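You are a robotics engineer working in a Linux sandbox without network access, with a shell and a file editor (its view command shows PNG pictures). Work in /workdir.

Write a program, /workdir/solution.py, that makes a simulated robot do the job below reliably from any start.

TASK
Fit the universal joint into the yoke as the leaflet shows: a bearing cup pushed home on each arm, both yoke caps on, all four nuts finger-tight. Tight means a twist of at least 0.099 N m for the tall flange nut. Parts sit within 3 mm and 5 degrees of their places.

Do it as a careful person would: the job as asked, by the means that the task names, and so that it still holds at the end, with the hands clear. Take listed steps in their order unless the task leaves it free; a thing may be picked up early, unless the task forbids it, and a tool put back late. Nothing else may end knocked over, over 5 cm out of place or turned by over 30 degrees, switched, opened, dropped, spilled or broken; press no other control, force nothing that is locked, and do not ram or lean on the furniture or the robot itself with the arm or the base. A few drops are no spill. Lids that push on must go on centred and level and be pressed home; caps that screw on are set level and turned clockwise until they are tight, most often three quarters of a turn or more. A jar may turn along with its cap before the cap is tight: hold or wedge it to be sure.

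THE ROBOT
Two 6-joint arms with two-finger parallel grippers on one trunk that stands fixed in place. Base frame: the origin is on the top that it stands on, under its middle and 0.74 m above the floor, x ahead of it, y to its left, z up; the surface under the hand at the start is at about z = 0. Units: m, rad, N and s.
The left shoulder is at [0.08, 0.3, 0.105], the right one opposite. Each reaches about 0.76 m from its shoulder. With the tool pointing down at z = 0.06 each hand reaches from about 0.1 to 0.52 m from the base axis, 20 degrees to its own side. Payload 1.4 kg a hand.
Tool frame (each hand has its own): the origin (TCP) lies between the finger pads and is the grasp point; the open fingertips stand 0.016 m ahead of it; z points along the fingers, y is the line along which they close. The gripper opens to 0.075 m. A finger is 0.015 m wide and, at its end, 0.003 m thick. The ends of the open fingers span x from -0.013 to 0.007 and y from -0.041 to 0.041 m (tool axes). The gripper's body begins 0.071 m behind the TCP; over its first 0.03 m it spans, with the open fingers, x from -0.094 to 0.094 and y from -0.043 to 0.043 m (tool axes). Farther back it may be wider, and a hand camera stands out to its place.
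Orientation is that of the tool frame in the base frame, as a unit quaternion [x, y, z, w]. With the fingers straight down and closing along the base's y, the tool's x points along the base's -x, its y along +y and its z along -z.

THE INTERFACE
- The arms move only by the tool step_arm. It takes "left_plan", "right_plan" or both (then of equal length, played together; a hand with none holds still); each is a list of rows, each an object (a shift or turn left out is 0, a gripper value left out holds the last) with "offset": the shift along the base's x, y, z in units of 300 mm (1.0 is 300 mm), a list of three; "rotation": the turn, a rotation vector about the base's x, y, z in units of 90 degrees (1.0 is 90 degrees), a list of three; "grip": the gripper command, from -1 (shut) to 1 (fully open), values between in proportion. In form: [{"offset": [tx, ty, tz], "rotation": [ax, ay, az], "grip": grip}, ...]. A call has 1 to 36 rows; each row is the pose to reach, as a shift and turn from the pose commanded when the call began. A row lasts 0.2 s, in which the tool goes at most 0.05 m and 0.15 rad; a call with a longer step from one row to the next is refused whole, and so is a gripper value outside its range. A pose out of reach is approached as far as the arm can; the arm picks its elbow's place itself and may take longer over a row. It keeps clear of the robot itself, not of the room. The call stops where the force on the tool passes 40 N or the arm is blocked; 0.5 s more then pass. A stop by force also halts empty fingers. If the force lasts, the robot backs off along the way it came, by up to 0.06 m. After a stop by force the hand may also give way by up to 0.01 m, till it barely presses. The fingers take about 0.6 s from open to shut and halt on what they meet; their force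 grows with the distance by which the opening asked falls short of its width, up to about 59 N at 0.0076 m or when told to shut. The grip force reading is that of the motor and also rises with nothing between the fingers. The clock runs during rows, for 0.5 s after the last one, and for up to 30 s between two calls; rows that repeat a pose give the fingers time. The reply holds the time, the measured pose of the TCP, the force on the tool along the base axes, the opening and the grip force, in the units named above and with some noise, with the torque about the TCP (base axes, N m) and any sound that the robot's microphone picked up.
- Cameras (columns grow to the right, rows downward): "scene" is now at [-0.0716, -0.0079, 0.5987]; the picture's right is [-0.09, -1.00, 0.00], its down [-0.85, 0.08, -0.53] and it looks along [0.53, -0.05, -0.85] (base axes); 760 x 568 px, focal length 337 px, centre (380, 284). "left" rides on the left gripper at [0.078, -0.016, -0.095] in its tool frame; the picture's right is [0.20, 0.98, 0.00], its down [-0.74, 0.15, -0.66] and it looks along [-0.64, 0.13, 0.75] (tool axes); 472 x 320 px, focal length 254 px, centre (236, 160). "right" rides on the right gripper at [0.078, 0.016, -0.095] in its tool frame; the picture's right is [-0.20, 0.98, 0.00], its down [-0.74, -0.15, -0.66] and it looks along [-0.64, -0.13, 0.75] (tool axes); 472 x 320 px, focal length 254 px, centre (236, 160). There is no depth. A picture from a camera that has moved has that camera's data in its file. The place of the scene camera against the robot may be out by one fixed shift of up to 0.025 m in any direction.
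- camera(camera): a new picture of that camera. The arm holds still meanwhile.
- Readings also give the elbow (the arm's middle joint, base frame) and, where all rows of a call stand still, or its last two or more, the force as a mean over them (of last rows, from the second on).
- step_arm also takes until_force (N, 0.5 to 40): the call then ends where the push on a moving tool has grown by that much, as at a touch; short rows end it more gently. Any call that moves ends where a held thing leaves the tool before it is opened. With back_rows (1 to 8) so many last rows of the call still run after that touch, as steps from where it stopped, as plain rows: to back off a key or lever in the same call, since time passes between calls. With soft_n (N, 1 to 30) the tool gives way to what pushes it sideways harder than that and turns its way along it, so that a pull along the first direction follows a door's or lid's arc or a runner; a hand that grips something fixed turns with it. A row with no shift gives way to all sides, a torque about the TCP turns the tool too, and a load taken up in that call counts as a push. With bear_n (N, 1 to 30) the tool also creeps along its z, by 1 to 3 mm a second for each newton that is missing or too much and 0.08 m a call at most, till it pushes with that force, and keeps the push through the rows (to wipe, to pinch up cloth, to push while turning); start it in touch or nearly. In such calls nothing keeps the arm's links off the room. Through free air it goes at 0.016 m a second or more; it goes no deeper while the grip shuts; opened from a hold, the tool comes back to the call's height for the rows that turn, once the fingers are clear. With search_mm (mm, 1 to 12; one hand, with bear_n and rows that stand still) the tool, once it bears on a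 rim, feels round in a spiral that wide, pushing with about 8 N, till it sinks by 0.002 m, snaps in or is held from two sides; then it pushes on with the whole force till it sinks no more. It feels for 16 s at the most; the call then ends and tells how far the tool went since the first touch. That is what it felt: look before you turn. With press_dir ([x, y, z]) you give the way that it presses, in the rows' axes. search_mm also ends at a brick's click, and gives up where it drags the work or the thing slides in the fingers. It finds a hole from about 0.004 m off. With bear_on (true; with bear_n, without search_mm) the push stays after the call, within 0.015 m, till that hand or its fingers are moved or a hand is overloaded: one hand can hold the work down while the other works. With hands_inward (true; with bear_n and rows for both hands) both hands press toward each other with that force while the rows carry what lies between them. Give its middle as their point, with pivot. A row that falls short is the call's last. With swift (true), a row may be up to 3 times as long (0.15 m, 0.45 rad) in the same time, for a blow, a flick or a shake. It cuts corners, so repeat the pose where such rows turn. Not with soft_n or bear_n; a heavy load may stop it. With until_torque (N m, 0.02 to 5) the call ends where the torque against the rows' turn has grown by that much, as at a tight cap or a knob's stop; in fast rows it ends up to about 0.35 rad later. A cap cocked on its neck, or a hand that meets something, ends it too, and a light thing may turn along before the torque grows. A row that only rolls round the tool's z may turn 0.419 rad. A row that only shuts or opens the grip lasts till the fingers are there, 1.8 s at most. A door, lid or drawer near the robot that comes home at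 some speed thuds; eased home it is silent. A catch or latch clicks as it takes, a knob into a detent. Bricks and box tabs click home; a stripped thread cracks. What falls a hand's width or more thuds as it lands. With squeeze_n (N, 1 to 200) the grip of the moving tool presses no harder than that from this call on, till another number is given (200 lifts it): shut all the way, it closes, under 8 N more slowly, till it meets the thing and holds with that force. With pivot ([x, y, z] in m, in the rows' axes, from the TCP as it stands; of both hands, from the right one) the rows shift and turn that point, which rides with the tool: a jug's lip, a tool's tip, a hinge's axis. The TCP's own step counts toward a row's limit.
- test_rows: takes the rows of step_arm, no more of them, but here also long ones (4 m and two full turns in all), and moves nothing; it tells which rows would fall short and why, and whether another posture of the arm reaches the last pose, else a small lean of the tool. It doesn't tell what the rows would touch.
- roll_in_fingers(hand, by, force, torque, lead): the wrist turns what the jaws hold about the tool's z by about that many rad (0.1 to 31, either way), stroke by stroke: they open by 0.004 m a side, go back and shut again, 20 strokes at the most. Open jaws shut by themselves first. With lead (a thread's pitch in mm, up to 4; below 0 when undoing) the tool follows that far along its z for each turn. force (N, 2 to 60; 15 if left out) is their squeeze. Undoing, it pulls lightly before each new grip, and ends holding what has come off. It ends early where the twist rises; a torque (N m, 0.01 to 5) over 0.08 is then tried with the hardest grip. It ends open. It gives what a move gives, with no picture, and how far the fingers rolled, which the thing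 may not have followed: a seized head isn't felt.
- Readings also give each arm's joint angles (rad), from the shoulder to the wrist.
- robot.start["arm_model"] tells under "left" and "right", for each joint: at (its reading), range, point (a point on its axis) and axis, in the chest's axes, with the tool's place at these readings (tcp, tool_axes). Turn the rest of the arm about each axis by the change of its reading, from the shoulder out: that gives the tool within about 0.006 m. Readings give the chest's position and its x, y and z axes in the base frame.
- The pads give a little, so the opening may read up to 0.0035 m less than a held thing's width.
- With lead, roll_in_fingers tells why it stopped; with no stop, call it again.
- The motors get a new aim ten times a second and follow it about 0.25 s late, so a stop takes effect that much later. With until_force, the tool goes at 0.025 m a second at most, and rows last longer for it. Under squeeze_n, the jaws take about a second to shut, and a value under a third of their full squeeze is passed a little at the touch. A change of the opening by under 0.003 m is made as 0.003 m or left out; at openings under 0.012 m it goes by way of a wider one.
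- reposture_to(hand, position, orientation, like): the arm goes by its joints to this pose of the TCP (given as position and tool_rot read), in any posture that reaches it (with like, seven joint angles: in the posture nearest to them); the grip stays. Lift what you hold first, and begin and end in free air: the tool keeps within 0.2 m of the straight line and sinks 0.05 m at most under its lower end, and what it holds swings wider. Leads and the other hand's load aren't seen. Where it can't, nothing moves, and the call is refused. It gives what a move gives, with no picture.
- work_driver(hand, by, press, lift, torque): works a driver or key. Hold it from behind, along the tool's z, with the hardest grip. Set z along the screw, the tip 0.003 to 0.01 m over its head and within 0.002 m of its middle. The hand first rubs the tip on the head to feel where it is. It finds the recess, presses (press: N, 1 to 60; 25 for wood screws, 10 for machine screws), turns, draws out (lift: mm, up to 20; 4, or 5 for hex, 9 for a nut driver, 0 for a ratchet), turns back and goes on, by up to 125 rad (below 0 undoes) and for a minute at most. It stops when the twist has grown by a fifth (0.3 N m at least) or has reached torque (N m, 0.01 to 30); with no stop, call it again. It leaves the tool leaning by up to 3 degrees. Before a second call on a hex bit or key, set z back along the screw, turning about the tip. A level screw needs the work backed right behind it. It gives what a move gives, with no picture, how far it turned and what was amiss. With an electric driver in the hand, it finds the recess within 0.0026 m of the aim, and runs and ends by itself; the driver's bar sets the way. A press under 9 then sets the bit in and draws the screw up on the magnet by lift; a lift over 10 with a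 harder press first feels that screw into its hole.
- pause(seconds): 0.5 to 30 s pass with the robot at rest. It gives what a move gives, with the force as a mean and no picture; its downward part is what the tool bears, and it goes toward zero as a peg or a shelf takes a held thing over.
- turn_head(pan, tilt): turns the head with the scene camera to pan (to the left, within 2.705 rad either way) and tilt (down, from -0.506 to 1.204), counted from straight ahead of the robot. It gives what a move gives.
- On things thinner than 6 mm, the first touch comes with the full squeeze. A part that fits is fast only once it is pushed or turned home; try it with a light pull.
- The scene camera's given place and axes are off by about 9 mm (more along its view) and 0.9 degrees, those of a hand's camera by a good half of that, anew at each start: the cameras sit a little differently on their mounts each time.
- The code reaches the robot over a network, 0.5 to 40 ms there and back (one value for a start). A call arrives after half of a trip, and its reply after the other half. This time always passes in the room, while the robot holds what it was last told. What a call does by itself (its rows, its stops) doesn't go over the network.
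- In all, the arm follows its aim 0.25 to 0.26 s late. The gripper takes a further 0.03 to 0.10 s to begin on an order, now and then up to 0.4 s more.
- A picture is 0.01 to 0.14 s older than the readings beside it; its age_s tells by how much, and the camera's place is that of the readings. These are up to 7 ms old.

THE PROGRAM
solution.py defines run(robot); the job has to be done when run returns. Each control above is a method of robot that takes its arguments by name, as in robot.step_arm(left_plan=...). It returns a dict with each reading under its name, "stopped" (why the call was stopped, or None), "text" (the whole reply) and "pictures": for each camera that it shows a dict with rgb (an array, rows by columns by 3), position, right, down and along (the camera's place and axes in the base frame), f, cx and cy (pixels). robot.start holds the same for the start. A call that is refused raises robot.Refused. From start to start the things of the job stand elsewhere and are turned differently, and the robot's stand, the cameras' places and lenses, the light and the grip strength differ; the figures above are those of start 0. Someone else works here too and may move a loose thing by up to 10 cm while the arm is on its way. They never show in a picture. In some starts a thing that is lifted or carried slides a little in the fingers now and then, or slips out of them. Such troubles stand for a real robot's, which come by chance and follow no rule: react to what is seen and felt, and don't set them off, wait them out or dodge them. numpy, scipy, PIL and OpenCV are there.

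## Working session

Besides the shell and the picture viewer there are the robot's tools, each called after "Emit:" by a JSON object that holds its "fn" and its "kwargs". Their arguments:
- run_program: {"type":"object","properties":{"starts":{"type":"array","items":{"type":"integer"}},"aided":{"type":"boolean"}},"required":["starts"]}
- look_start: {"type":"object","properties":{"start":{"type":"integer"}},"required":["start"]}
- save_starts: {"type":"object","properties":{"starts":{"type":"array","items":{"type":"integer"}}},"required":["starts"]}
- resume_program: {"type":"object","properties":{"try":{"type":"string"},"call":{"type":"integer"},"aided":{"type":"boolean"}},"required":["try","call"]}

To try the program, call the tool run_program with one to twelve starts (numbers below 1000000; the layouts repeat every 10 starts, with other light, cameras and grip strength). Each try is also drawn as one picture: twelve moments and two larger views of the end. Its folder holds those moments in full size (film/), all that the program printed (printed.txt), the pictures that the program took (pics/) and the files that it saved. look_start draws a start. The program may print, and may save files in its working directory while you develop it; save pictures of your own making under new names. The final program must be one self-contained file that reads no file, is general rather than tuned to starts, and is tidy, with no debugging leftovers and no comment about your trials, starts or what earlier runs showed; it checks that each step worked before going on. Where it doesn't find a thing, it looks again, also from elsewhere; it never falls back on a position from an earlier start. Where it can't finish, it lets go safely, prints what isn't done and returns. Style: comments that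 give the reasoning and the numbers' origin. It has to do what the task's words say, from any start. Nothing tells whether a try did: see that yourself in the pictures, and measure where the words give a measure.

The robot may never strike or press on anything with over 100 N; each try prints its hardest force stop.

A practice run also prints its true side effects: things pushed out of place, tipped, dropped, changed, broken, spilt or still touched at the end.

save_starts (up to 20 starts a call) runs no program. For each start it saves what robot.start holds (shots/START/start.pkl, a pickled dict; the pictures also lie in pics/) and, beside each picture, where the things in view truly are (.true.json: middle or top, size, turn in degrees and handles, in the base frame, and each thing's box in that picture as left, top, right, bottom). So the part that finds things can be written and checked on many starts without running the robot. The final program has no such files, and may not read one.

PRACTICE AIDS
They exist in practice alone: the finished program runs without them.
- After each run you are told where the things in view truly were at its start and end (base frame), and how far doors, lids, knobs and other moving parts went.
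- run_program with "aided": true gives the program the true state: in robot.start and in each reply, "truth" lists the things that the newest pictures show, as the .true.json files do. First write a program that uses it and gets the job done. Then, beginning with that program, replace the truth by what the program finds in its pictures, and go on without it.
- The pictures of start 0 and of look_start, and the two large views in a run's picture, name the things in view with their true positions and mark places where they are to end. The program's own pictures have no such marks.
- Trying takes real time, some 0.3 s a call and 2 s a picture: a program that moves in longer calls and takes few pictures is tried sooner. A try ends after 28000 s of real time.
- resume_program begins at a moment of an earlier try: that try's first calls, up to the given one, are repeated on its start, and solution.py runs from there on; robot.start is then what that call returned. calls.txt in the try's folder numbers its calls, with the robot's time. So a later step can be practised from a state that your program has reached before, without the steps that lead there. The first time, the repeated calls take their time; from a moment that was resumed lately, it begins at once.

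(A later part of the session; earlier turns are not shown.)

```bash
cd /workdir && mkdir -p old/src051 && cp src/*.py solution.py old/src051/ && cat src/scout.py src/bench.py
```

```text
# ---------------------------------------------------------------- finding things

SEARCH_RADIUS = 0.55        # round the yoke; what lies farther off belongs to the next work place
TRUE_SHARE = 0.62           # of the yoke's edges; a wrong fit finds up to 0.6 of them, a right one about 0.8


class Scout:
    """Finds things: first from the head, then from close by with a hand's camera."""

    def __init__(self, robot):
        self.link = Link(robot)
        self.hands = [Hand(self.link, side) for side in ("right", "left")]
        self.busy = None            # the hand that is not parked
        self.errand = None          # that hand, and the pose it was last sent to
        self.held = None            # the part in it; its place is the part's pose in the tool's frame
        self.visits = []            # (point, camera's place) of the latest close pictures
        self.searched = []          # points that were searched in vain from close by
        self.head_error, self.bench, self.room = np.eye(4), None, None

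    # ---- from the head

    def head_picture(self, pan):
        self.link.do("turn_head", pan=pan, tilt=1.1)
        return Picture(self.link.do("camera", camera="scene")["pictures"]["scene"])

    def survey(self):
        """Find the yoke, take it to stand level on the bench, and map what is round it."""
        start = self.link.now["pictures"]
        pictures = [Picture(start["scene"]), self.head_picture(0.6), self.head_picture(-0.9)]
        for picture in pictures + [Picture(start[hand.side]) for hand in self.hands]:
            seen = find_yoke(picture)
            if seen is not None:
                break
        else:
            raise Trouble("the yoke is nowhere to be seen")
        yoke = lying_at(seen[:3, 3] * [1, 1, 0], heading(seen[:3, 0]))
        if picture in pictures:
            self.head_error = inverse(picture.told) @ yoke @ inverse(seen) @ picture.told
        self.bench = Bench(yoke)
        self.room = Room(self.hands, self.bench)
        pictures = [self.levelled(picture) for picture in pictures]
        self.bench.find_leaflet(pictures, self.room.outline())
        self.bench.find_walls(pictures, self.room.outline())
        for picture in pictures[::-1]:
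            self.bench.chart(picture)
        for hand in self.hands:
            hand.home = self.room.waiting_posture(hand)
            if size(hand.home - hand.motors) > DEG:
                hand.run([hand.home] * 2)

    def levelled(self, picture):
        """A head picture with its camera put where the yoke shows it to be."""
        yoke, picture.camera = self.bench.yoke, picture.told @ self.head_error
        match = picture.fit(single(YOKE), yoke, yoke, belief([8, 8, 3], [0.2, 0.2, 1]), self.bench.assembly()[1:],
                            reaches=(8, 6, 4, 3, 2, 2))
        if match.share > 0.45:
            picture.camera = yoke @ inverse(match.place) @ picture.camera
        return picture

    def rescan(self, point):
        self.bench.chart(self.levelled(self.head_picture(float(np.clip(heading(point + 0.2 * EX), -1.2, 1.2)))))

    # ---- getting about

    def load(self):
        return self.held and (self.held.kind.shape, self.held.place)

    def carried(self, picture):
        return [(self.held.kind.shape, picture.tool @ self.held.place)] if self.held else []

    def park(self):
        if self.busy:
            self.room.travel(self.busy, self.busy.from_motors(self.busy.home), OPENING)
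        self.busy = None

    def go(self, hand, tool, width=None):
        if hand is not self.busy:
            self.park()
        self.busy, self.errand, hand.play = hand, (hand, tool), np.zeros(6)
        joints = hand.chain.solve(tool)
        if hand.margin(joints) < 0:
            raise Trouble("the place is out of reach")
        self.room.travel(hand, joints, width, self.load())

    def views(self, hand, point, *distances, without=None):
        """Poses to look at a point from, their costs, and where the camera is in each."""
        tools, costs = self.room.views(hand, point, *distances)
        eyes = (tools @ hand.mount)[:, :3, 3]
        costs += 3 * in_the_way(self.bench.assembly(without) + self.bench.leaflet, point, eyes, 0.002)
        way = np.abs(hand.chain.solve(tools) - hand.joints) @ [0.2, 0.1, 0.1, 0.1, 0.1, 0.15]
        return tools, costs + way + 0.5 * (hand is not self.busy) + 0.7 * (not hand.calibrated), eyes

    def calibrate(self, hand):
        """Sight the yoke from postures as unlike as may be, and fit the arm's errors to that."""
        yoke, tried, sightings, pictures = self.bench.yoke, [], [], []
        other = self.hands[hand is self.hands[0]]
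        while len(sightings) < 6 and len(tried) < 12:
            tools, costs, _ = self.views(hand, carry(yoke, 0.04 * EZ), (0.22, 0.26, 0.3))
            if not len(tools):
                break
            joints = hand.chain.solve(tools)
            if tried:
                apart = np.linalg.norm((joints[:, None] - tried) * [2, 1, 1, 1, 1, 0.3], axis=-1)
                costs = 0.4 * costs - apart.min(1)
            tried.append(joints[costs.argmin()])
            self.go(hand, tools[costs.argmin()], OPENING)
            picture = hand.look(mend_mount=len(tried) < 4)
            match = Match(yoke, 0.0, 0)
            for _ in range(3):      # a fit that has locked on to some wrong edges is still the better start
                match = max(match, self.bench.sight(picture, match.place, rough=True), key=lambda one: one.share)
            if match.share > TRUE_SHARE:
                sightings.append((picture.motors, inverse(picture.camera) @ match.place))
                picture.camera = yoke @ inverse(sightings[-1][1])
                pictures.append(picture)
                misses = hand.calibrate(yoke, sightings, other if other.calibrated else None)
        if len(sightings) < 3 or np.median(misses) > 2 * MM:
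            raise Trouble(f"the {hand.side} hand gets no clear sight of the yoke")
        hand.calibrated = True
        if not other.calibrated:
            other.chain.base = other.told_base + hand.chain.base - hand.told_base
        for picture in pictures:
            self.bench.chart(picture)

    def look(self, hand):
        """A hand's picture, tied to the yoke where enough of that shows from close by."""
        picture, yoke = hand.look(), self.bench.yoke
        picture.tied = False
        if size(picture.camera[:3, 3] - yoke[:3, 3]) < 0.33:
            expected = picture.tool @ inverse(hand.chain.tool(hand.joints - hand.play)) @ yoke      # by the motors alone
            match = self.bench.sight(picture, expected, self.carried(picture))
            picture.tied = match.share > TRUE_SHARE and match.count > 40
            if picture.tied:
                hand.correct(picture, yoke, match.place)
        return picture

    def visit(self, point, without=None, across=None):
        """A close picture of a point from a side that is new, and across a direction; None if no hand gets there."""
        options = []
        for hand in self.hands:
            tools, costs, eyes = self.views(hand, point, without=without)
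            for before, eye in self.visits:
                costs += 2 * (size(before - point) < 0.04) * np.exp(-((eyes - eye) ** 2).sum(1) / 0.1 ** 2)
            if across is not None:
                costs += 3 * (unit(eyes - point) @ across) ** 2
            options += [Choice(cost, hand, place=tool) for cost, tool in zip(costs, tools)]
        best = cheapest(options)
        if best.hand and not best.hand.calibrated:
            self.calibrate(best.hand)
            return self.visit(point, without, across)
        self.visits.append((point, (best.place @ best.hand.mount)[:3, 3] if best.hand else point))
        if best.hand is None:
            return None
        self.go(best.hand, best.place, OPENING)
        return self.look(best.hand)

    # ---- searching

    def doubt(self, points, kind):
        """What speaks against looking at each point: its distance from the yoke, and earlier looks at it or over it."""
        away = np.linalg.norm(points[:, :2] - self.bench.yoke[:2, 3], axis=1)
        before = sum(np.exp(-((points - point)[:, :2] ** 2).sum(1) / 0.03 ** 2) for point in self.searched)
        before = before + 0.7 * self.bench.swept[kind][self.bench.index(points)]
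        beside_robot = np.min([segment_distance(points, a, b) - radius for a, b, radius in self.room.frame(self.hands[0])], axis=0)
        return np.where((away < SEARCH_RADIUS) & (beside_robot > 0), 1.5 * away + before, np.inf)

    def find(self, kind, hint):
        """A loose part of this kind. Each look goes to the likeliest lead; the head looks now and then, as things may be moved."""
        bench = self.bench
        for attempt in range(60):
            if bench.known(kind):
                return min(bench.known(kind), key=lambda thing: size(thing.place[:3, 3] - hint))
            if attempt == 30:
                self.forget(bench.yoke[:3, 3], SEARCH_RADIUS)
            if attempt % 4 == 2:
                self.rescan(hint)
            points, costs = (np.array(column) for column in zip(*bench.glimpses(kind), *bench.hiding_places(kind, hint)))
            self.inspect(points[np.argmin(costs + self.doubt(points, kind))], kind, 0.004 * attempt)
        raise DeadEnd(f"no {kind.name} is to be found")

    def inspect(self, point, kind, allowance=0.0):
        """Chart a close picture and name the blob that is nearest to the point. If that is not the part, try elsewhere in it.

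        A nut has few edges and gets little merit. It is sought last, when any small blob of metal is likely to be one.
        """
        self.searched.append(point)
        try:
            bench, picture = self.bench, self.visit(point)
        except Trouble as trouble:
            return print(f"Looking for a {kind.name}: {trouble}.")
        if picture is None:
            return
        bench.chart(picture)
        blobs = [blob for blob in bench.blobs() if size((blob[0] - point)[:2]) < 0.04]
        middle, labels = min(blobs, key=lambda blob: size(blob[0] - point), default=(point, STAIN))
        bench.enter(bench.identify(picture, middle, kind, allowance + 0.2 * (kind is NUTS and np.any(labels != STAIN))))
        if not bench.known(kind):
            spots = [(score, spot) for score, spot in bench.sweep(picture, kind) if np.isfinite(self.doubt(spot[None], kind)[0])]
            if spots:
                bench.enter(bench.identify(picture, max(spots, key=lambda entry: entry[0])[1]))
        if bench.known(kind):
            self.searched.pop()
        else:
            shown = bench.sample(picture, ~picture.cover(picture.fingers() + bench.assembly() + bench.leaflet, 0.01))
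            bench.swept[kind] += shown * bench.near(picture.camera[:3, 3], 0.22)

    def forget(self, point, radius):
        self.searched = [other for other in self.searched if size((other - point)[:2]) > radius]
        self.bench.forget(point, radius)


# ---------------------------------------------------------------- the bench

CELL = 0.004
MAP_CORNER, MAP_CELLS = np.array([-0.5, -1.0]), (350, 500)      # all that the arms can reach
UNSEEN, GREEN, WOOD, PLATE, DARK, LIGHT, STAIN = range(7)       # the last three: a blob, of metal or not
AXIS = pose(AXIS_HEIGHT * MM * EZ)


def opened(mask, pixels):
    """The mask without what is narrower than so many pixels."""
    return cv2.morphologyEx(mask.astype(np.uint8), cv2.MORPH_OPEN, np.ones((pixels, pixels), np.uint8)) > 0


def grown(mask, pixels):
    return cv2.dilate(mask.astype(np.uint8), np.ones((2 * pixels + 1,) * 2, np.uint8)) > 0


def distance_from(mask):
    """Each cell's distance from the marked ones, below 0 among them."""
    outside, inside = (cv2.distanceTransform(m.astype(np.uint8), cv2.DIST_L2, 5) for m in (~mask, mask))
    return np.clip(outside - inside, -500, 500) * CELL


def nearest_value(values, known):
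    """For each cell, the value of the nearest known one."""
    return values[tuple(ndimage.distance_transform_edt(~known, return_distances=False, return_indices=True))]


def column_distance(beside, above):
    return np.hypot(np.maximum(beside, 0), np.maximum(above, 0)) + np.minimum(np.maximum(beside, above), 0)


def settled(place, before):
    """A part that has slid and turned on the bench to about this place has kept its height and its tilt."""
    step = gap(before, place)
    return nudged(before, step * [1, 1, 0, 0, 0, 1])


class Thing:
    def __init__(self, kind, place):
        self.kind, self.place = kind, place


class Bench:
    """What stands and lies round the robot, as the pictures have shown it.

    All places count from the yoke as the scene camera first showed it; each hand is tied to that.
    """

    def __init__(self, yoke):
        self.yoke, self.leaflet = yoke, []
        self.fitted, self.loose = [], []        # things in the yoke, and those that were seen from close by
        self.firm = []                          # fitted things that have no play left: they are marks, like the yoke
        self.cells = np.dstack([*(np.indices(MAP_CELLS) * CELL + MAP_CORNER[:, None, None]),
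                                np.full(MAP_CELLS, BOARD_TOP * MM)])
        self.labels = np.full(MAP_CELLS, UNSEEN, np.uint8)
        self.top, self.walls = np.ones(MAP_CELLS, bool), np.zeros(MAP_CELLS, bool)
        self.swept = {kind: np.zeros(MAP_CELLS, np.uint8) for kind in KINDS}       # how often it was sought there in vain
        self.layers = []

    def index(self, points):
        return tuple(np.clip(((points[..., :2] - MAP_CORNER) / CELL + 0.5).astype(int), 0, np.array(MAP_CELLS) - 1).T)

    def near(self, point, radius):
        return np.linalg.norm(self.cells[..., :2] - point[:2], axis=-1) < radius

    def assembly(self, without=None):
        return [(YOKE, self.yoke)] + [(thing.kind.shape, thing.place) for thing in self.fitted if thing is not without]

    def sample(self, picture, image):
        """An image's value at each cell; 0 where the cell is out of view or seen too flatly."""
        offsets = self.cells - picture.camera[:3, 3]
        values = cv2.remap(image.astype(np.uint8), picture.project(self.cells).astype(np.float32), None, cv2.INTER_NEAREST)
        return values * (np.linalg.norm(offsets, axis=-1) < -2.6 * offsets[..., 2]) * (offsets @ picture.camera[:3, 2] > 0.02)

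    # ---- tall things

    def gather(self, pictures, test, hidden, robot):
        """For each cell: 1 where a test of its pixel holds, -1 where it does not, 0 where no picture shows it."""
        found = np.zeros(MAP_CELLS, np.uint8)
        for picture in pictures:
            values = self.sample(picture, (1 + test(picture)) * ~picture.cover(hidden, 0.012, robot))
            found = np.where(found > 0, found, values)
        return np.array([0, -1, 1], np.float32)[found]

    def find_leaflet(self, pictures, robot):
        """Its foot is a straight edge, 420 mm long, that faces the yoke and has bench past both ends."""
< truncated lines 300-308 >
...7 * away)
            if scores.max() > best:
                best, foot = scores.max(), self.cells[np.unravel_index(scores.argmax(), MAP_CELLS)] * [1, 1, 0]
                self.leaflet = [(LEAFLET, lying_at(foot, yaw) @ pose(-LEAFLET.corners[:, 1].min() * EY))]

    def find_walls(self, pictures, robot):
        """Whatever else is wide and pale is taken to be tall. The floor is browner than the walls."""
        def is_pale(picture):
            tint = cv2.blur(picture.tint, (7, 7))
            return (np.abs(tint[..., 0] - 0.08) < 0.115) & (tint[..., 1] < -0.12) & (picture.light > 0.45)

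        green = opened(self.gather(pictures, lambda picture: picture.like("green") > 0.5, self.leaflet, robot) > 0, 8)
        outline = cv2.convexHull(cv2.findNonZero(green.astype(np.uint8)))
        self.top = cv2.fillConvexPoly(np.zeros(MAP_CELLS, np.uint8), outline, 1) > 0
        pale = self.gather(pictures, is_pale, self.assembly() + self.leaflet, robot)
        beyond = nearest_value(pale, (pale != 0) & ~grown(self.top, 5)) > 0
        self.walls = opened(np.where(self.top, pale > 0, beyond), 16)
        self.refresh()

    # ---- low things

    def chart(self, picture):
        """Enter what a picture shows: bare bench, and blobs small enough to be a part."""
        grounds = np.array([picture.like("green", 1.3), picture.like("wood"), picture.like("blue")])
        labels = (GREEN + grounds.argmax(0)).astype(np.uint8)
        # Bright metal mirrors the colour it lies on, but it stands out from the light around it.
        pixels_a_mm = picture.f * MM / picture.camera[2, 3]
        usual = cv2.medianBlur(np.clip(picture.light * 80, 0, 255).astype(np.uint8), 2 * int(20 * pixels_a_mm) + 1) / 80
        odd = (grounds.max(0) < 0.3) | (picture.light < 0.3) | (np.abs(picture.light - usual) > 0.3 * usual + 0.05)
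        stroke = max(2, int(2.5 * pixels_a_mm))
        odd = ~opened(~opened(odd, 2), stroke)
        upper = Shape()
        upper.pieces = YOKE.pieces[1:]      # a part may lie on the plate
        hidden = picture.cover([(upper, self.yoke)] + self.assembly()[1:], 0.002) | picture.cover(self.leaflet, 0.006)
        known = picture.cover([(thing.kind.shape, thing.place) for thing in self.loose], 0.006)
        cut = picture.cover(picture.fingers(), 0.002)
        cut[:2], cut[-2:], cut[:, :2], cut[:, -2:] = True, True, True, True
        count, blobs, boxes, middles = cv2.connectedComponentsWithStats(
            opened(odd & ~hidden & ~known & ~cut, stroke + 1).astype(np.uint8))
        depths = carry(inverse(picture.camera), picture.on_level(middles, 0.008))[:, 2]
        unsure = boxes[:, 2:4].max(1) * depths / picture.f > 0.11      # the spider is the widest part, 77 mm
        unsure[blobs[grown(cut, 2)]], unsure[0] = True, False
        # From close by even a nut shows some 20 square mm of plain grey; from afar its colour runs with the bench's.
        grey = np.bincount(blobs.ravel(), (picture.like("grey") > 0.5).ravel()) * (depths / picture.f) ** 2
        metal = (grey > 10 * MM * MM) | (depths > 0.35)
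        labels[blobs > 0] = np.where(metal[blobs], np.where(picture.light < 0.75, DARK, LIGHT), STAIN)[blobs > 0]
        labels[hidden | known | cut | grown(unsure[blobs], stroke)] = UNSEEN
        seen = self.sample(picture, labels)
        self.labels = np.where(seen > 0, seen, self.labels)
        self.refresh()

    def clear_round(self, thing):
        """From now on the thing's own shape stands for it, and for its blob."""
        close = self.near(thing.place[:3, 3], thing.kind.shape.reach + 0.03)
        close[close] = thing.kind.shape.distance(carry(inverse(thing.place), self.cells[close])) < 0.02
        self.labels[close] = nearest_value(self.labels, np.isin(self.labels, (GREEN, WOOD, PLATE)))[close]
        self.refresh()

    def enter(self, thing):
        if thing:
            self.loose = [other for other in self.loose if size((other.place - thing.place)[:3, 3]) > 0.012] + [thing]
            self.clear_round(thing)

    def known(self, kind):
        return [thing for thing in self.loose if thing.kind is kind]

    def forget(self, point, radius):
        """What lies there is no longer known; the board is taken to be where it was."""
        self.labels[self.near(point, radius) & (self.labels != WOOD)] = UNSEEN
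        for counts in self.swept.values():
            counts[self.near(point, radius)] = 0
        dropped = [thing for thing in self.loose if size((thing.place[:3, 3] - point)[:2]) < radius + thing.kind.shape.reach]
        for thing in dropped:
            self.labels[self.near(thing.place[:3, 3], thing.kind.shape.reach)] = UNSEEN
            self.loose.remove(thing)
        self.refresh()

    def hiding_places(self, kind, hint):
        """Points where a part may lie without a blob, and what speaks against each.

        The likeliest are those that no picture has shown, and for a cup the board, which it mirrors.
        """
        likely = opened((self.labels == UNSEEN) | ((self.labels == WOOD) & (kind is CUPS)), 4)
        points = self.cells[::4, ::4][(self.top & ~self.walls)[::4, ::4]]
        for shape, place in self.assembly() + self.leaflet:
            points = points[shape.distance(carry(inverse(place), points + 0.004 * EZ)) > 0.006]
        return zip(points, np.where(likely[self.index(points)], 1.3, 2.5) + 2 * np.linalg.norm(points - hint, axis=1))

    def refresh(self):
        """Distances from the walls, from the board, and from where a part does or may lie (27 mm at most)."""
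        low = opened(self.labels == UNSEEN, 3) | (self.labels >= DARK)
        self.layers = [(distance_from(self.walls) - 0.015, 9.0), (distance_from(low), 0.027),
                       (distance_from(opened(self.labels == WOOD, 4)), BOARD_TOP * MM)]

    def footing(self, picture, shape, place):
        """A part's pose moved along the line of sight to the height of what shows round its foot."""
        ray, lowest = (place - picture.camera)[:3, 3], carry(place, shape.corners)[:, 2].min()
        moved = {top: pose(ray * (top * MM - lowest) / ray[2]) @ place for top in (0, BOARD_TOP, PLATE_TOP)}
        if (np.abs((inverse(self.yoke) @ moved[PLATE_TOP])[:2, 3]) < YOKE.pieces[0][0].max(0)[:2] + MM).all():
            return moved[PLATE_TOP]
        ring = circle([*moved[BOARD_TOP][:2, 3], BOARD_TOP * MM], EZ, shape.reach + MM, 48)
        x, y = picture.project(ring[picture.visible(ring, self.assembly() + [(shape, moved[BOARD_TOP])])]).astype(int).T
        return moved[BOARD_TOP if picture.like("wood")[y, x].sum() > picture.like("green")[y, x].sum() else 0]

    def blobs(self):
        """Each blob's middle, and the labels of its cells."""
        count, blobs = cv2.connectedComponents(grown((self.labels >= DARK) & self.top, 1).astype(np.uint8))
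        for k in range(1, count):
            cells = (blobs == k) & (self.labels >= DARK)
            if cells.sum() >= 4:
                yield self.cells[cells].mean(0), self.labels[cells]

    def glimpses(self, kind):
        """Each blob's middle, and how unlike that kind of part it is in size and shade."""
        for middle, labels in self.blobs():
            light = np.mean(labels == LIGHT)
            shade = light if kind is CAPS else max(0.0, 1 - 4 * light)
            if (labels == STAIN).all():
                shade = 0.3 if kind is CUPS else 1.6        # a cup may mirror the board all over
            yield middle, abs(math.log(len(labels) * CELL ** 2 / kind.area)) + 1.5 * shade

    def locate(self, picture, kind, place, radius, tilts=(), spread=20, tries=1):
        """The merit and the match of a loose part that shows within so many metres of a pose.

        Along the line of sight it may be off by the spread (mm). With a merit above 1 the part is there.
        A large part counts for more, as its edges are less likely to fit by chance.
        """
        pieces, others, ray = single(kind.shape), self.assembly(), (place - picture.camera)[:3, 3]
        turns = [angle * DEG * EZ for angle in (-4, 0, 4)] + list(tilts)
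        places = [nudged(place, np.r_[unit(ray) * depth * MM, vector]) for depth in (-4, 0, 4) for vector in turns]
        firmness, results = belief([spread, spread, 2.5], [10, 10, 5] if len(tilts) else [0.7, 0.7, 5]), [(0.0, None)]
        for _, start in picture.search(pieces, places, 2 + int(radius * picture.f / size(ray)), others, alone=True)[:tries]:
            match = picture.fit(pieces, start, pose(place[:3, 3], start[:3, :3]), firmness, others)
            score = picture.slide(picture.template(pieces, match.place, others, alone=True), 0)[0]
            if match.count > 30:
                results.append((match.share + score + 0.11 * math.log(kind.area / NUTS.area), match))
        return max(results, key=lambda result: result[0])

    def sweep(self, picture, kind):
        """Scores and points where a close picture looks like this kind of part, blob or no blob; the best of each tile."""
        bare, others = picture.seen_from(picture.camera), [(thing.kind.shape, thing.place) for thing in self.loose]
        taken = picture.cover(self.assembly() + self.leaflet + others, 0.002)
        for pixel in grid(range(40, picture.extent[0], 80), range(40, picture.extent[1], 80)):
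            foot = picture.on_level(pixel, 0.01) - 0.006 * EZ
            if size(foot - picture.camera[:3, 3]) < 0.33:
                places = [lying_at(foot, yaw) @ rest for rest, period in kind.rests for yaw in np.arange(0, period, 15 * DEG)]
                for score, place in bare.search(single(kind.shape), places, 40, alone=True)[:1]:
                    x, y = picture.project(place[:3, 3]).astype(int)
                    if picture.visible(place[None, :3, 3])[0] and not taken[y, x]:
                        yield score, place[:3, 3]

    def identify(self, picture, point, sought=None, allowance=0.0):
        """The part that a close picture shows at about this point, or None. It may lean on something.

        One of the kind sought may fall short in merit by the allowance. A cap needs more: the board's edge is much like one.
        """
        pixel, guesses = picture.project(point), []
        radius = int(0.022 * picture.f / size(point - picture.camera[:3, 3]))
        for kind in (kind for kind in KINDS if sum(thing.kind is kind for thing in self.fitted) < kind.count):
            found = []
            for rest, period in kind.looks:
                foot = picture.on_level(pixel, rest[2, 3] + 0.004) - rest[2, 3] * EZ     # between bench and board
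                places = [lying_at(foot, yaw) @ rest for yaw in np.arange(0, period, 10 * DEG)]
                found += picture.search(single(kind.shape), places, radius, self.assembly(), alone=True)[:2]
            for _, start in sorted(found, key=lambda entry: -entry[0])[:4]:
                start = self.footing(picture, kind.shape, start)
                merit, match = self.locate(picture, kind, start, 0.003)
                if match and YOKE.distance(carry(inverse(self.yoke), match.place[None, :3, 3]))[0] > 3 * MM:    # no bolt head
                    # A part that is half hidden, or a lying nut, is a few lines that many things have.
                    merit -= 0.5 * np.mean(~picture.visible(carry(start, kind.shape.corners), self.assembly()))
                    merit -= 0.1 * (kind is NUTS and abs(start[2, 2]) < 0.5)
                    guesses.append((merit, kind, settled(match.place, start)))
        merit, kind, place = max(guesses, key=lambda guess: guess[0], default=(0, None, None))
        if 0.6 < merit < 1.25:
            tilts = np.vstack([circle((0, 0, 0), EZ, angle * DEG, 8) for angle in (20, 40)])
            leaning, match = self.locate(picture, kind, place, 0.006, tilts)
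            if leaning > max(merit, 1) + 0.2:
                merit, place = leaning, self.footing(picture, kind.shape, match.place)
        return Thing(kind, place) if merit > 1 + 0.25 * (kind is CAPS) - allowance * (kind is sought) else None

    def sight(self, picture, expected, carried=(), rough=False):
        """The yoke as a hand's picture shows it. The hand is off by a few mm; if rough, by up to 6 degrees and 20 mm."""
        pieces = single(YOKE) + [(thing.kind.shape, inverse(self.yoke) @ thing.place) for thing in self.firm]
        others = [(thing.kind.shape, thing.place) for thing in self.fitted if thing not in self.firm] + list(carried)
        depths, angles, pixels, firmness, reaches = (((-20, -10, 0, 10, 20), (-6, 0, 6), 70, belief(20, 4), (10, 8, 6, 4, 3, 2, 2))
                                                     if rough else ((-4, 0, 4), (0,), 16, belief(3, 0.5), (3, 3, 2, 2)))
        places = [pose(picture.camera[:3, 2] * depth * MM) @ expected @ spin(angle * DEG * EZ) for depth in depths for angle in angles]
        starts = [start for _, start in picture.search(pieces, places, pixels, others, level=False)[:3 if rough else 2]]
        return max((picture.fit(pieces, start, expected, firmness, others, reaches) for start in starts or [expected]),
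                   key=lambda match: match.share)

    # ---- room

    def distance(self, points, without=None):
        """How far each point is from the bench and from all on it. What is known less well counts as nearer."""
        room, cells = points[:, 2].copy(), self.index(points)
        for beside, top in self.layers:
            room = np.minimum(room, column_distance(beside[cells], points[:, 2] - top))
        solids = [(*solid, 0.0) for solid in self.assembly(without)] + [(*solid, 0.008) for solid in self.leaflet]
        for thing in self.loose:
            if thing is not without:
                solids.append((thing.kind.shape, thing.place, 0.002))
            if thing.kind is CUPS and thing.place[2, 3] > 0.019:
                solids.append((CRADLE, lying_at(thing.place[:3, 3], heading(thing.place[:3, 0])), 0.0))
        for shape, place, doubt in solids:
            near = np.flatnonzero(np.linalg.norm(points - place[:3, 3], axis=1) - shape.reach - doubt < np.minimum(room, 0.09))
            room[near] = np.minimum(room[near], shape.distance(carry(inverse(place), points[near])) - doubt)
        return room


def find_yoke(picture):
    """The best match of the yoke round any yellow blob (its rest for the spider), or None."""
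    _, _, boxes, middles = cv2.connectedComponentsWithStats((picture.like("yellow", 1.3) > 0.4).astype(np.uint8))
    found = []
    for middle in middles[1:][boxes[1:, 4] > 30]:
        point = picture.on_level(middle, (AXIS_HEIGHT - 12) * MM) * [1, 1, 0]
        if size(point) < 0.6:
            found += picture.search(single(YOKE), [lying_at(point, yaw * DEG) for yaw in range(-180, 0, 6)], 8)[:1]
    score, start = max(found, key=lambda entry: entry[0], default=(0, None))
    if score < 0.12:
        return None
    return picture.fit(single(YOKE), start, start, belief([20, 20, 15], [0.5, 0.5, 10]), reaches=(4, 3, 3, 2, 2)).place
```

View /workdir/runs/051_start122/film.png

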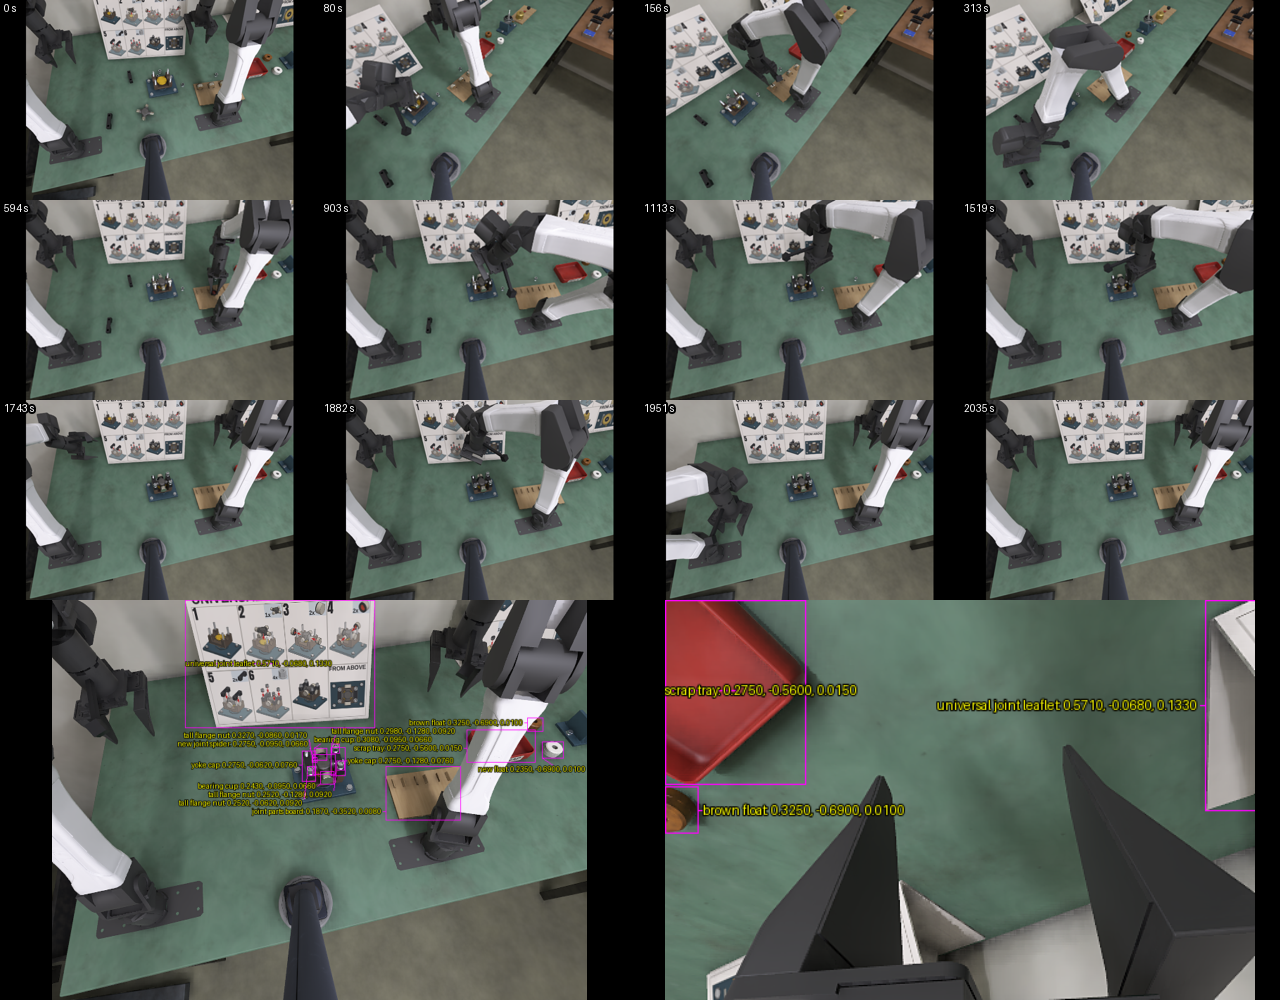

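```bash
cd /workdir && cat tools/lib.py && ls runs/051_start122 runs/051_start122/pics | head -20 && ls runs/051_start122/pics | tail -5 && tail -5 runs/051_start122/calls.txt && cat src/vision.py
```

```text
exec(open('/workdir/tools/env.py').read())
from PIL import Image
def rundir(n):
    r=str(n).split('_'); return glob.glob(f'/workdir/runs/{int(r[0]):03d}_start'+(r[1] if r[1:] else '*'))[0]
def shot(d,n,side=None):
    f=glob.glob(f'{d}/pics/{n:03d}_{side or "*"}.png')[0]; j=json.load(open(f[:-4]+'.json')); j['rgb']=np.array(Image.open(f).convert('RGB')); return j
def handpic(d,n):
    m=pickle.load(open(f'{d}/p{n:04d}.pkl','rb')); m['shot']['rgb']=cv2.imdecode(m['shot']['rgb'],1); p=Picture(m['shot'],m['tint']); p.rgb=m['shot']['rgb']; p.motors=m['motors']; p.camera=m['camera']; p.tool=m['tool']
    p.in_front=[(FINGERS[s],inverse(m['mount'])@pose(s*m['width']/2*EY)) for s in (1,-1)]; p.meta=m; return p
import gzip
class _R: Refused=KeyError
class _U(pickle.Unpickler):
    def persistent_load(s,i): return _R() if i[0]=='robot' else globals()[i[1]] if i[0]=='g' else FINGERS[i[1]]
def ck(d,n):
    _,f=_U(gzip.open(f'{d}/ck_{n:04d}.pkl')).load(); f.bench.cells=Bench(f.bench.yoke).cells; f.bench.refresh(); f.bench.__dict__.setdefault('swept',Bench(f.bench.yoke).swept); [g.__dict__.setdefault('rejected',None) for g in f.goals]; f.__dict__.setdefault('searched',[]); f.room.__dict__.setdefault('leeway',0.0); f.room.__dict__.setdefault('stoppages',[]); f.room.__dict__.setdefault('chance',np.random.default_rng(0)); return f
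def parts(room,hand,joints,width,load=None,without=None):
    self=room
    hinges, _, tools = hand.chain.hinges(np.reshape(joints, (-1, 6)))
    centres, radii = hand.balls(joints, width); skin = finger_points(width)
    if load: skin = np.vstack([skin, carry(load[1], load[0].corners[::1 + len(load[0].corners) // 60])])
    points = np.concatenate([carry_each(tools, skin), centres], 1); radii = np.r_[np.zeros(len(skin)), radii]
    rm = self.bench.distance(points.reshape(-1, 3), without).reshape(points.shape[:2]) - radii
    some = np.r_[0:len(skin):5, len(skin):len(radii) - 4]
    own = [segment_distance(points[:, some], a, b) - radius - radii[some] for a, b, radius in self.frame(hand)]
    some, shoulder, elbow = some[:-7], hinges[:, 1, None], hinges[:, 2, None]
    own += [segment_distance(points[:, some], shoulder, end) - radius - radii[some] for end, radius in ((shoulder, 0.053), (elbow, 0.038))]
    other = self.hands[hand is self.hands[0]]
    (theirs,), their_radii = other.balls(other.from_motors(other.home))
    other_arm = np.linalg.norm(centres[:, :, None] - theirs, axis=-1) - radii[len(skin):, None] - their_radii
    return np.array([rm[:,:len(skin)].min(1),rm[:,len(skin):].min(1), other_arm.min((1, 2))] + [distance.min(1) for distance in own]).T*1e3
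PARTS='fingers body other foot knuckle mast Rplate Rpost Lplate Lpost shoulder upper'
def why(f,th,spare=SPARE,top=8):
    print(PARTS)
    for h in f.hands:
        G=th.kind.grasps; holds=(th.place@th.kind.symmetries@G.poses[:,None]); W=np.broadcast_to(G.widths[:,None],holds.shape[:2]).ravel(); holds=holds.reshape(-1,4,4)
        q=h.chain.solve(holds); q2=h.chain.solve(HOVER@holds); ok=(np.minimum(h.margin(q),h.margin(q2))>0.05)&(holds[:,2,2]<-0.45)&(abs(holds[:,2,1])<0.55); rows=[]
        for w in np.unique(W):
            s=ok&(W==w)
            if s.any(): rows+=list(zip(np.minimum(parts(f.room,h,q[s],min(w+spare,OPENING),without=th),parts(f.room,h,q2[s],min(w+spare,OPENING),without=th)),q[s],W[s]))
        rows.sort(key=lambda r:-r[0].min()); print(h.side,len(rows))
        for c,qq,w in rows[:top]: print('  ',fmt(c,0),fmt(qq/DEG,0),w)
runs/051_start122:
calls.txt
film
film.png
pics
printed.txt
solution.py

runs/051_start122/pics:
000_left.json
000_left.png
000_right.json
000_right.png
000_scene.json
000_scene.png
002_scene.json
002_scene.png
004_scene.json
004_scene.png
008_left.json
981_right.png
988_right.json
988_right.png
995_right.json
995_right.png
1125 2022.4 s camera
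1126 2024.9 s step_arm
1127 2028.5 s step_arm
1128 2028.5 s camera
1129 2034.9 s step_arm


# ---------------------------------------------------------------- pictures

# Tints as (log red/blue, log green/the other two), counted from the bench's green: that takes
# out each camera's colour cast, and being ratios they do not change in a shadow.
TINTS = {"green": (0, 0), "wood": (0.52, -0.13), "yellow": (1.53, 0.32), "blue": (-0.45, -0.13),
         "brown": (0.45, -0.23), "red": (1.45, -0.55), "grey": (0.12, -0.18)}
BALL = unit(np.delete(grid(*[(-1, 0, 1)] * 3), 13, axis=0))     # 26 points of a unit ball


class Match:
    """A shape's pose in a picture, the share of its edge points that were found, and how many were in view."""

    def __init__(self, place, share, count):
        self.place, self.share, self.count = place, share, count


class Picture:
    def __init__(self, shot, bench_tint=None):
        self.smooth = cv2.GaussianBlur(shot["rgb"].astype(np.float32), (0, 0), 0.6)
        self.f, self.centre = shot["f"], np.array([shot["cx"], shot["cy"]]) - 0.5
        self.extent = np.array(self.smooth.shape[1::-1])
        u, _, v = np.linalg.svd(np.array([shot["right"], shot["down"], shot["along"]]).T)
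        self.told = pose(shot["position"], u @ v)
        self.camera = self.told
        self.in_front = []      # (shape, pose in the camera's frame) of the camera's own fingers
        logs = np.log(self.smooth + 4)
        tint = np.dstack([logs[..., 0] - logs[..., 2], logs[..., 1] - (logs[..., 0] + logs[..., 2]) / 2])
        self.light = self.smooth.mean(2)
        bench = (tint[..., 1] > 0.13) & (np.abs(tint[..., 0] + 0.05) < 0.3) & (self.light > 40)
        if bench.mean() > 0.1:
            bench_tint = (np.median(tint[bench], axis=0), float(np.median(self.light[bench])))
        self.bench_tint = bench_tint or (np.array([-0.05, 0.19]), 90.0)
        self.tint = (tint - self.bench_tint[0]).astype(np.float32)
        self.light /= self.bench_tint[1]
        self._maps = {}

    def seen_from(self, camera):
        """The same picture, with nothing known to be in front, as if taken from another pose."""
        other = copy.copy(self)
        other.camera, other.in_front = camera, []
        return other

    def project(self, points):
        q = carry(inverse(self.camera), points)
        return q[..., :2] / np.maximum(q[..., 2:], 0.005) * self.f + self.centre

    def rays(self, pixels):
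        flat = (np.asarray(pixels, float) - self.centre) / self.f
        return np.concatenate([flat, np.ones_like(flat[..., :1])], -1) @ self.camera[:3, :3].T

    def on_level(self, pixels, height):
        """Where the rays through these pixels meet a level plane."""
        rays = self.rays(pixels)
        return self.camera[:3, 3] + rays * (height - self.camera[2, 3]) / np.minimum(rays[..., 2:], -0.02)

    def inside(self, pixels, border=3):
        return ((pixels > border) & (pixels < self.extent - 1 - border)).all(-1)

    def visible(self, points, others=()):
        """Which points are in the picture and behind neither the fingers nor the other things."""
        seen = self.inside(self.project(points)) & (carry(inverse(self.camera), points)[:, 2] > 0.02)
        for shape, place in self.fingers() + list(others):
            back, index = inverse(place), np.flatnonzero(seen)
            seen[index] = ~shape.hides(carry(back, self.camera[:3, 3]), carry(back, points[index]), 0.6 * MM)
        return seen

    def cover(self, solids=(), berth=0.0, balls=()):
        """Which pixels are covered by these (shape, pose), grown by the berth, or by these (centre, radius)."""
        mask, back = np.zeros(self.light.shape, np.uint8), inverse(self.camera)
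        hulls = [carry(place, corners)[:, None] + berth * BALL for shape, place in solids for corners, _ in shape.pieces]
        for hull in hulls + [centre + radius * BALL for centre, radius in balls]:
            hull = hull.reshape(-1, 3)
            if carry(back, hull)[:, 2].max() > 0.02:
                cv2.fillConvexPoly(mask, cv2.convexHull(self.project(hull).round().astype(np.int32)), 1)
        return mask > 0

    def fingers(self):
        return [(shape, self.camera @ T) for shape, T in self.in_front]

    def trace(self, shape, place, others=()):
        """The visible edge points of a shape: weights, places, pixels and normals in the picture."""
        eye = carry(inverse(place), self.camera[:3, 3])
        local = shape.outline(eye)
        index = np.flatnonzero(~shape.hides(eye, local, -0.3 * MM))
        index = index[self.visible(carry(place, local[index]), others)]
        points = carry(place, local[index])
        pixels = self.project(points)
        along = self.project(points + 1e-4 * shape.tangents[index] @ place[:3, :3].T) - pixels
        # Edges that fall on one line of the picture are to count once. Points lie about 2.5 mm apart.
        flat = (pixels * size(eye) / self.f / (2 * MM)).astype(np.float32)
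        crowd = np.exp(-(flat[:, :1] - flat[:, 0]) ** 2 - (flat[:, 1:] - flat[:, 1]) ** 2).sum(1)
        return shape.weights[index] / np.maximum(crowd / 1.5, 1), points, pixels, unit(along[:, ::-1] * [1, -1])

    def nearest_edges(self, pixels, normals, reach):
        """For each point: how far along its normal a colour step lies (pixels), and how clear it is."""
        steps = np.arange(-reach - 1, reach + 1.01, 0.5)
        line = pixels[:, None] + steps[:, None] * normals[:, None]
        side = normals[:, None, ::-1] * [1, -1]
        colours = sum(cv2.remap(self.smooth, (line + k * side).astype(np.float32), None, cv2.INTER_CUBIC,
                                borderMode=cv2.BORDER_REPLICATE) for k in (-1, 0, 1)) / 3
        slope = np.linalg.norm(colours[:, 2:] - colours[:, :-2], axis=2)
        middle, steps = slope[:, 1:-1], steps[2:-2]
        clear = middle / (middle + 6 + 0.08 * colours[:, 2:-2].mean(2))
        peak = (middle > slope[:, :-2]) & (middle >= slope[:, 2:])
        merit = peak * clear * np.exp(-0.5 * (steps / (0.6 * reach)) ** 2)
        rows, k = np.arange(len(pixels)), merit.argmax(1)
        a, b, c = slope[rows, k], slope[rows, k + 1], slope[rows, k + 2]
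        found = merit[rows, k] > 0
        return found * (steps[k] + 0.25 * (a - c) / np.minimum(a - 2 * b + c, -1e-6)), found * clear[rows, k]

    def fit(self, pieces, start, expected, firmness, others=(), reaches=(4, 3, 2, 2)):
        """Move a rigid group of (shape, pose in the group) till its edges lie on the picture's.

        Beside the edges, the expected pose pulls with the given firmness.
        """
        place, share, count = start, 0.0, 0
        for reach in reaches:
            placed = [(shape, place @ T) for shape, T in pieces]
            traces = [self.trace(*one, placed[:k] + placed[k + 1:] + list(others)) for k, one in enumerate(placed)]
            weights, points, pixels, normals = (np.concatenate(column) for column in zip(*traces))
            if len(points) < 12:
                return Match(start, 0.0, 0)
            offsets, clear = self.nearest_edges(pixels, normals, reach)
            q = carry(inverse(self.camera), points)
            push = (np.c_[normals, -(normals * q[:, :2]).sum(1) / q[:, 2]] * self.f / q[:, 2:]) @ self.camera[:3, :3].T
            slopes = np.c_[push, np.cross(points - place[:3, 3], push)]
            step, pull = np.zeros(6), firmness @ gap(place, expected)
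            for _ in range(5):
                left = offsets - slopes @ step
                trust = weights * clear ** 2 / (1 + (left / (0.2 * reach)) ** 2) / (0.25 * reach) ** 2
                step = np.linalg.solve(slopes.T @ (slopes * trust[:, None]) + firmness, slopes.T @ (trust * offsets) + pull)
            place, count = nudged(place, step), len(points)
            share = float(np.average((np.abs(left) < 0.8) & (clear > 0.2), weights=weights))
        return Match(place, share, count)

    def shows_through(self, shape, place, others):
        """The share of the edges behind a part that show all the same: about 0.8 if it isn't there."""
        back, shown = inverse(place), [0.5] * 4
        for k, other in enumerate(others):
            _, points, pixels, normals = self.trace(*other, others[:k] + others[k + 1:])
            behind = shape.hides(carry(back, self.camera[:3, 3]), carry(back, points), -MM)
            if behind.any():
                offsets, clear = self.nearest_edges(pixels[behind], normals[behind], 2)
                shown += list((np.abs(offsets) < 1) & (clear > 0.2))
        return float(np.mean(shown))

    def like(self, name, slack=1.0):
        """From 1 to 0: how near each pixel's tint is to a named one."""
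        a, b = TINTS[name]
        spread = slack * (0.09 + 0.25 * abs(a)), slack * (0.055 + 0.2 * abs(b))
        return np.exp(-0.5 * (((self.tint[..., 0] - a) / spread[0]) ** 2 + ((self.tint[..., 1] - b) / spread[1]) ** 2))

    def map(self, name):
        """From 1 to below 0: how well each pixel suits a colour, or an edge in one of 8 directions."""
        if name not in self._maps:
            if name in range(8):
                gx, gy = (cv2.Sobel(self.smooth, cv2.CV_32F, *d) / 8 for d in ((1, 0), (0, 1)))
                xx, xy, yy = (gx * gx).sum(2), (gx * gy).sum(2), (gy * gy).sum(2)
                slope, angle = np.sqrt(xx + yy), 0.5 * np.arctan2(2 * xy, xx - yy)
                clear = slope / (slope + 6 + 0.08 * self.smooth.mean(2))
                for k in range(8):      # 0.27 is the mean of the eighth power of a cosine
                    aligned = clear * (np.cos(angle - k * math.pi / 8) ** 8 - 0.27)
                    self._maps[k] = cv2.GaussianBlur(aligned.astype(np.float32), (0, 0), 0.8)
                return self._maps[name]
            if name == "ground":
                value = np.max([self.like(n) for n in ("green", "wood", "blue")], 0) * np.clip(self.light / 0.3, 0, 1)
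            elif name == "dark":
                value = np.clip((0.65 - self.light) / 0.25, 0, 1) * self.like("grey", 2.2)
            elif name == "dull":
                value = np.maximum(np.clip((1.2 - self.light) / 0.35, 0, 1) * self.like("grey", 1.5), self.map("dark") + 0.5)
            elif name == "bright":
                value = np.clip((self.light - 0.7) / 0.5, 0, 1) * self.like("grey", 1.6) * (1 - self.like("green"))
            else:
                value = self.like(name)
            self._maps[name] = (value - 0.5).astype(np.float32)
        return self._maps[name]

    def template(self, pieces, place, others=(), alone=False):
        """What the picture should show of a group: (map, pixel, weight), the weights adding up to 1 or 2.

        Alone: bench, board or plate should show all round it.
        """
        placed = [(shape, place @ T) for shape, T in pieces]
        edges, colours, rim = [], [], []
        for k, (shape, T) in enumerate(placed):
            rest = placed[:k] + placed[k + 1:] + list(others)
            weights, points, pixels, normals = self.trace(shape, T, rest)
            directions = np.round(np.arctan2(normals[:, 1], normals[:, 0]) / (math.pi / 8)).astype(int) % 8
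            edges += zip(directions.tolist(), pixels, weights)
            eye = carry(inverse(T), self.camera[:3, 3])
            spots = carry(T, shape.spots)
            seen = ~shape.hides(eye, shape.spots + 0.3 * MM * unit(eye - shape.spots), -0.2 * MM) & self.visible(spots, rest)
            colours += [(name, pixel, 1.0) for name, pixel, ok in zip(shape.spot_colours, self.project(spots), seen) if ok]
            if alone and len(points):
                beside = np.vstack([pixels[::3] + way * 3 * normals[::3] for way in (1, -1)])
                far = self.camera[:3, 3] + unit(self.rays(beside)) * (size(eye) + 0.05)
                free = ~shape.hides(eye, carry(inverse(T), far), 2 * size(eye) / self.f) & self.visible(far, rest)
                rim += [("ground", pixel, 1.0) for pixel in beside[free]]
        if len(edges) < 12:
            return []
        return [(name, pixel, share * weight / sum(entry[2] for entry in group))
                for group, share in ((edges, 1.0), (colours, 0.35), (rim, 0.3)) for name, pixel, weight in group]

    def slide(self, template, radius):
        """The best score of a template within so many pixels of where it is, and the shift to there."""
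        span = 2 * radius + 1
        scores, padded = np.zeros((span, span), np.float32), {}
        for name, pixel, weight in template:
            if name not in padded:
                padded[name] = np.pad(self.map(name), radius)
            x, y = int(pixel[0] + 0.5), int(pixel[1] + 0.5)
            scores += np.float32(weight) * padded[name][y:y + span, x:x + span]
        y, x = np.unravel_index(scores.argmax(), scores.shape)
        return float(scores[y, x]), np.array([x - radius, y - radius])

    def search(self, pieces, places, radius, others=(), alone=False, level=True):
        """Slide a group about each of the places; (score, pose), best first.

        Level: it keeps its height, else its distance from the camera.
        """
        results = []
        for place in places:
            template = self.template(pieces, place, others, alone)
            if template:
                score, shift = self.slide(template, radius)
                middle = np.mean([pixel for _, pixel, _ in template], axis=0)
                if level:
                    moved = np.diff(self.on_level([middle, middle + shift], place[2, 3]), axis=0)[0]
                else:
                    moved = np.diff(self.rays([middle, middle + shift]), axis=0)[0] * carry(inverse(self.camera), place[:3, 3])[2]
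                results.append((score, pose(moved) @ place))
        return sorted(results, key=lambda result: -result[0])


def single(shape):
    return [(shape, np.eye(4))]


def in_the_way(solids, point, eyes, margin):
    """For each eye: how many of the (shape, pose), grown by the margin, hide the point from it."""
    return sum(shape.hides(carry(inverse(place), point), carry(inverse(place), eyes), margin) for shape, place in solids)
```

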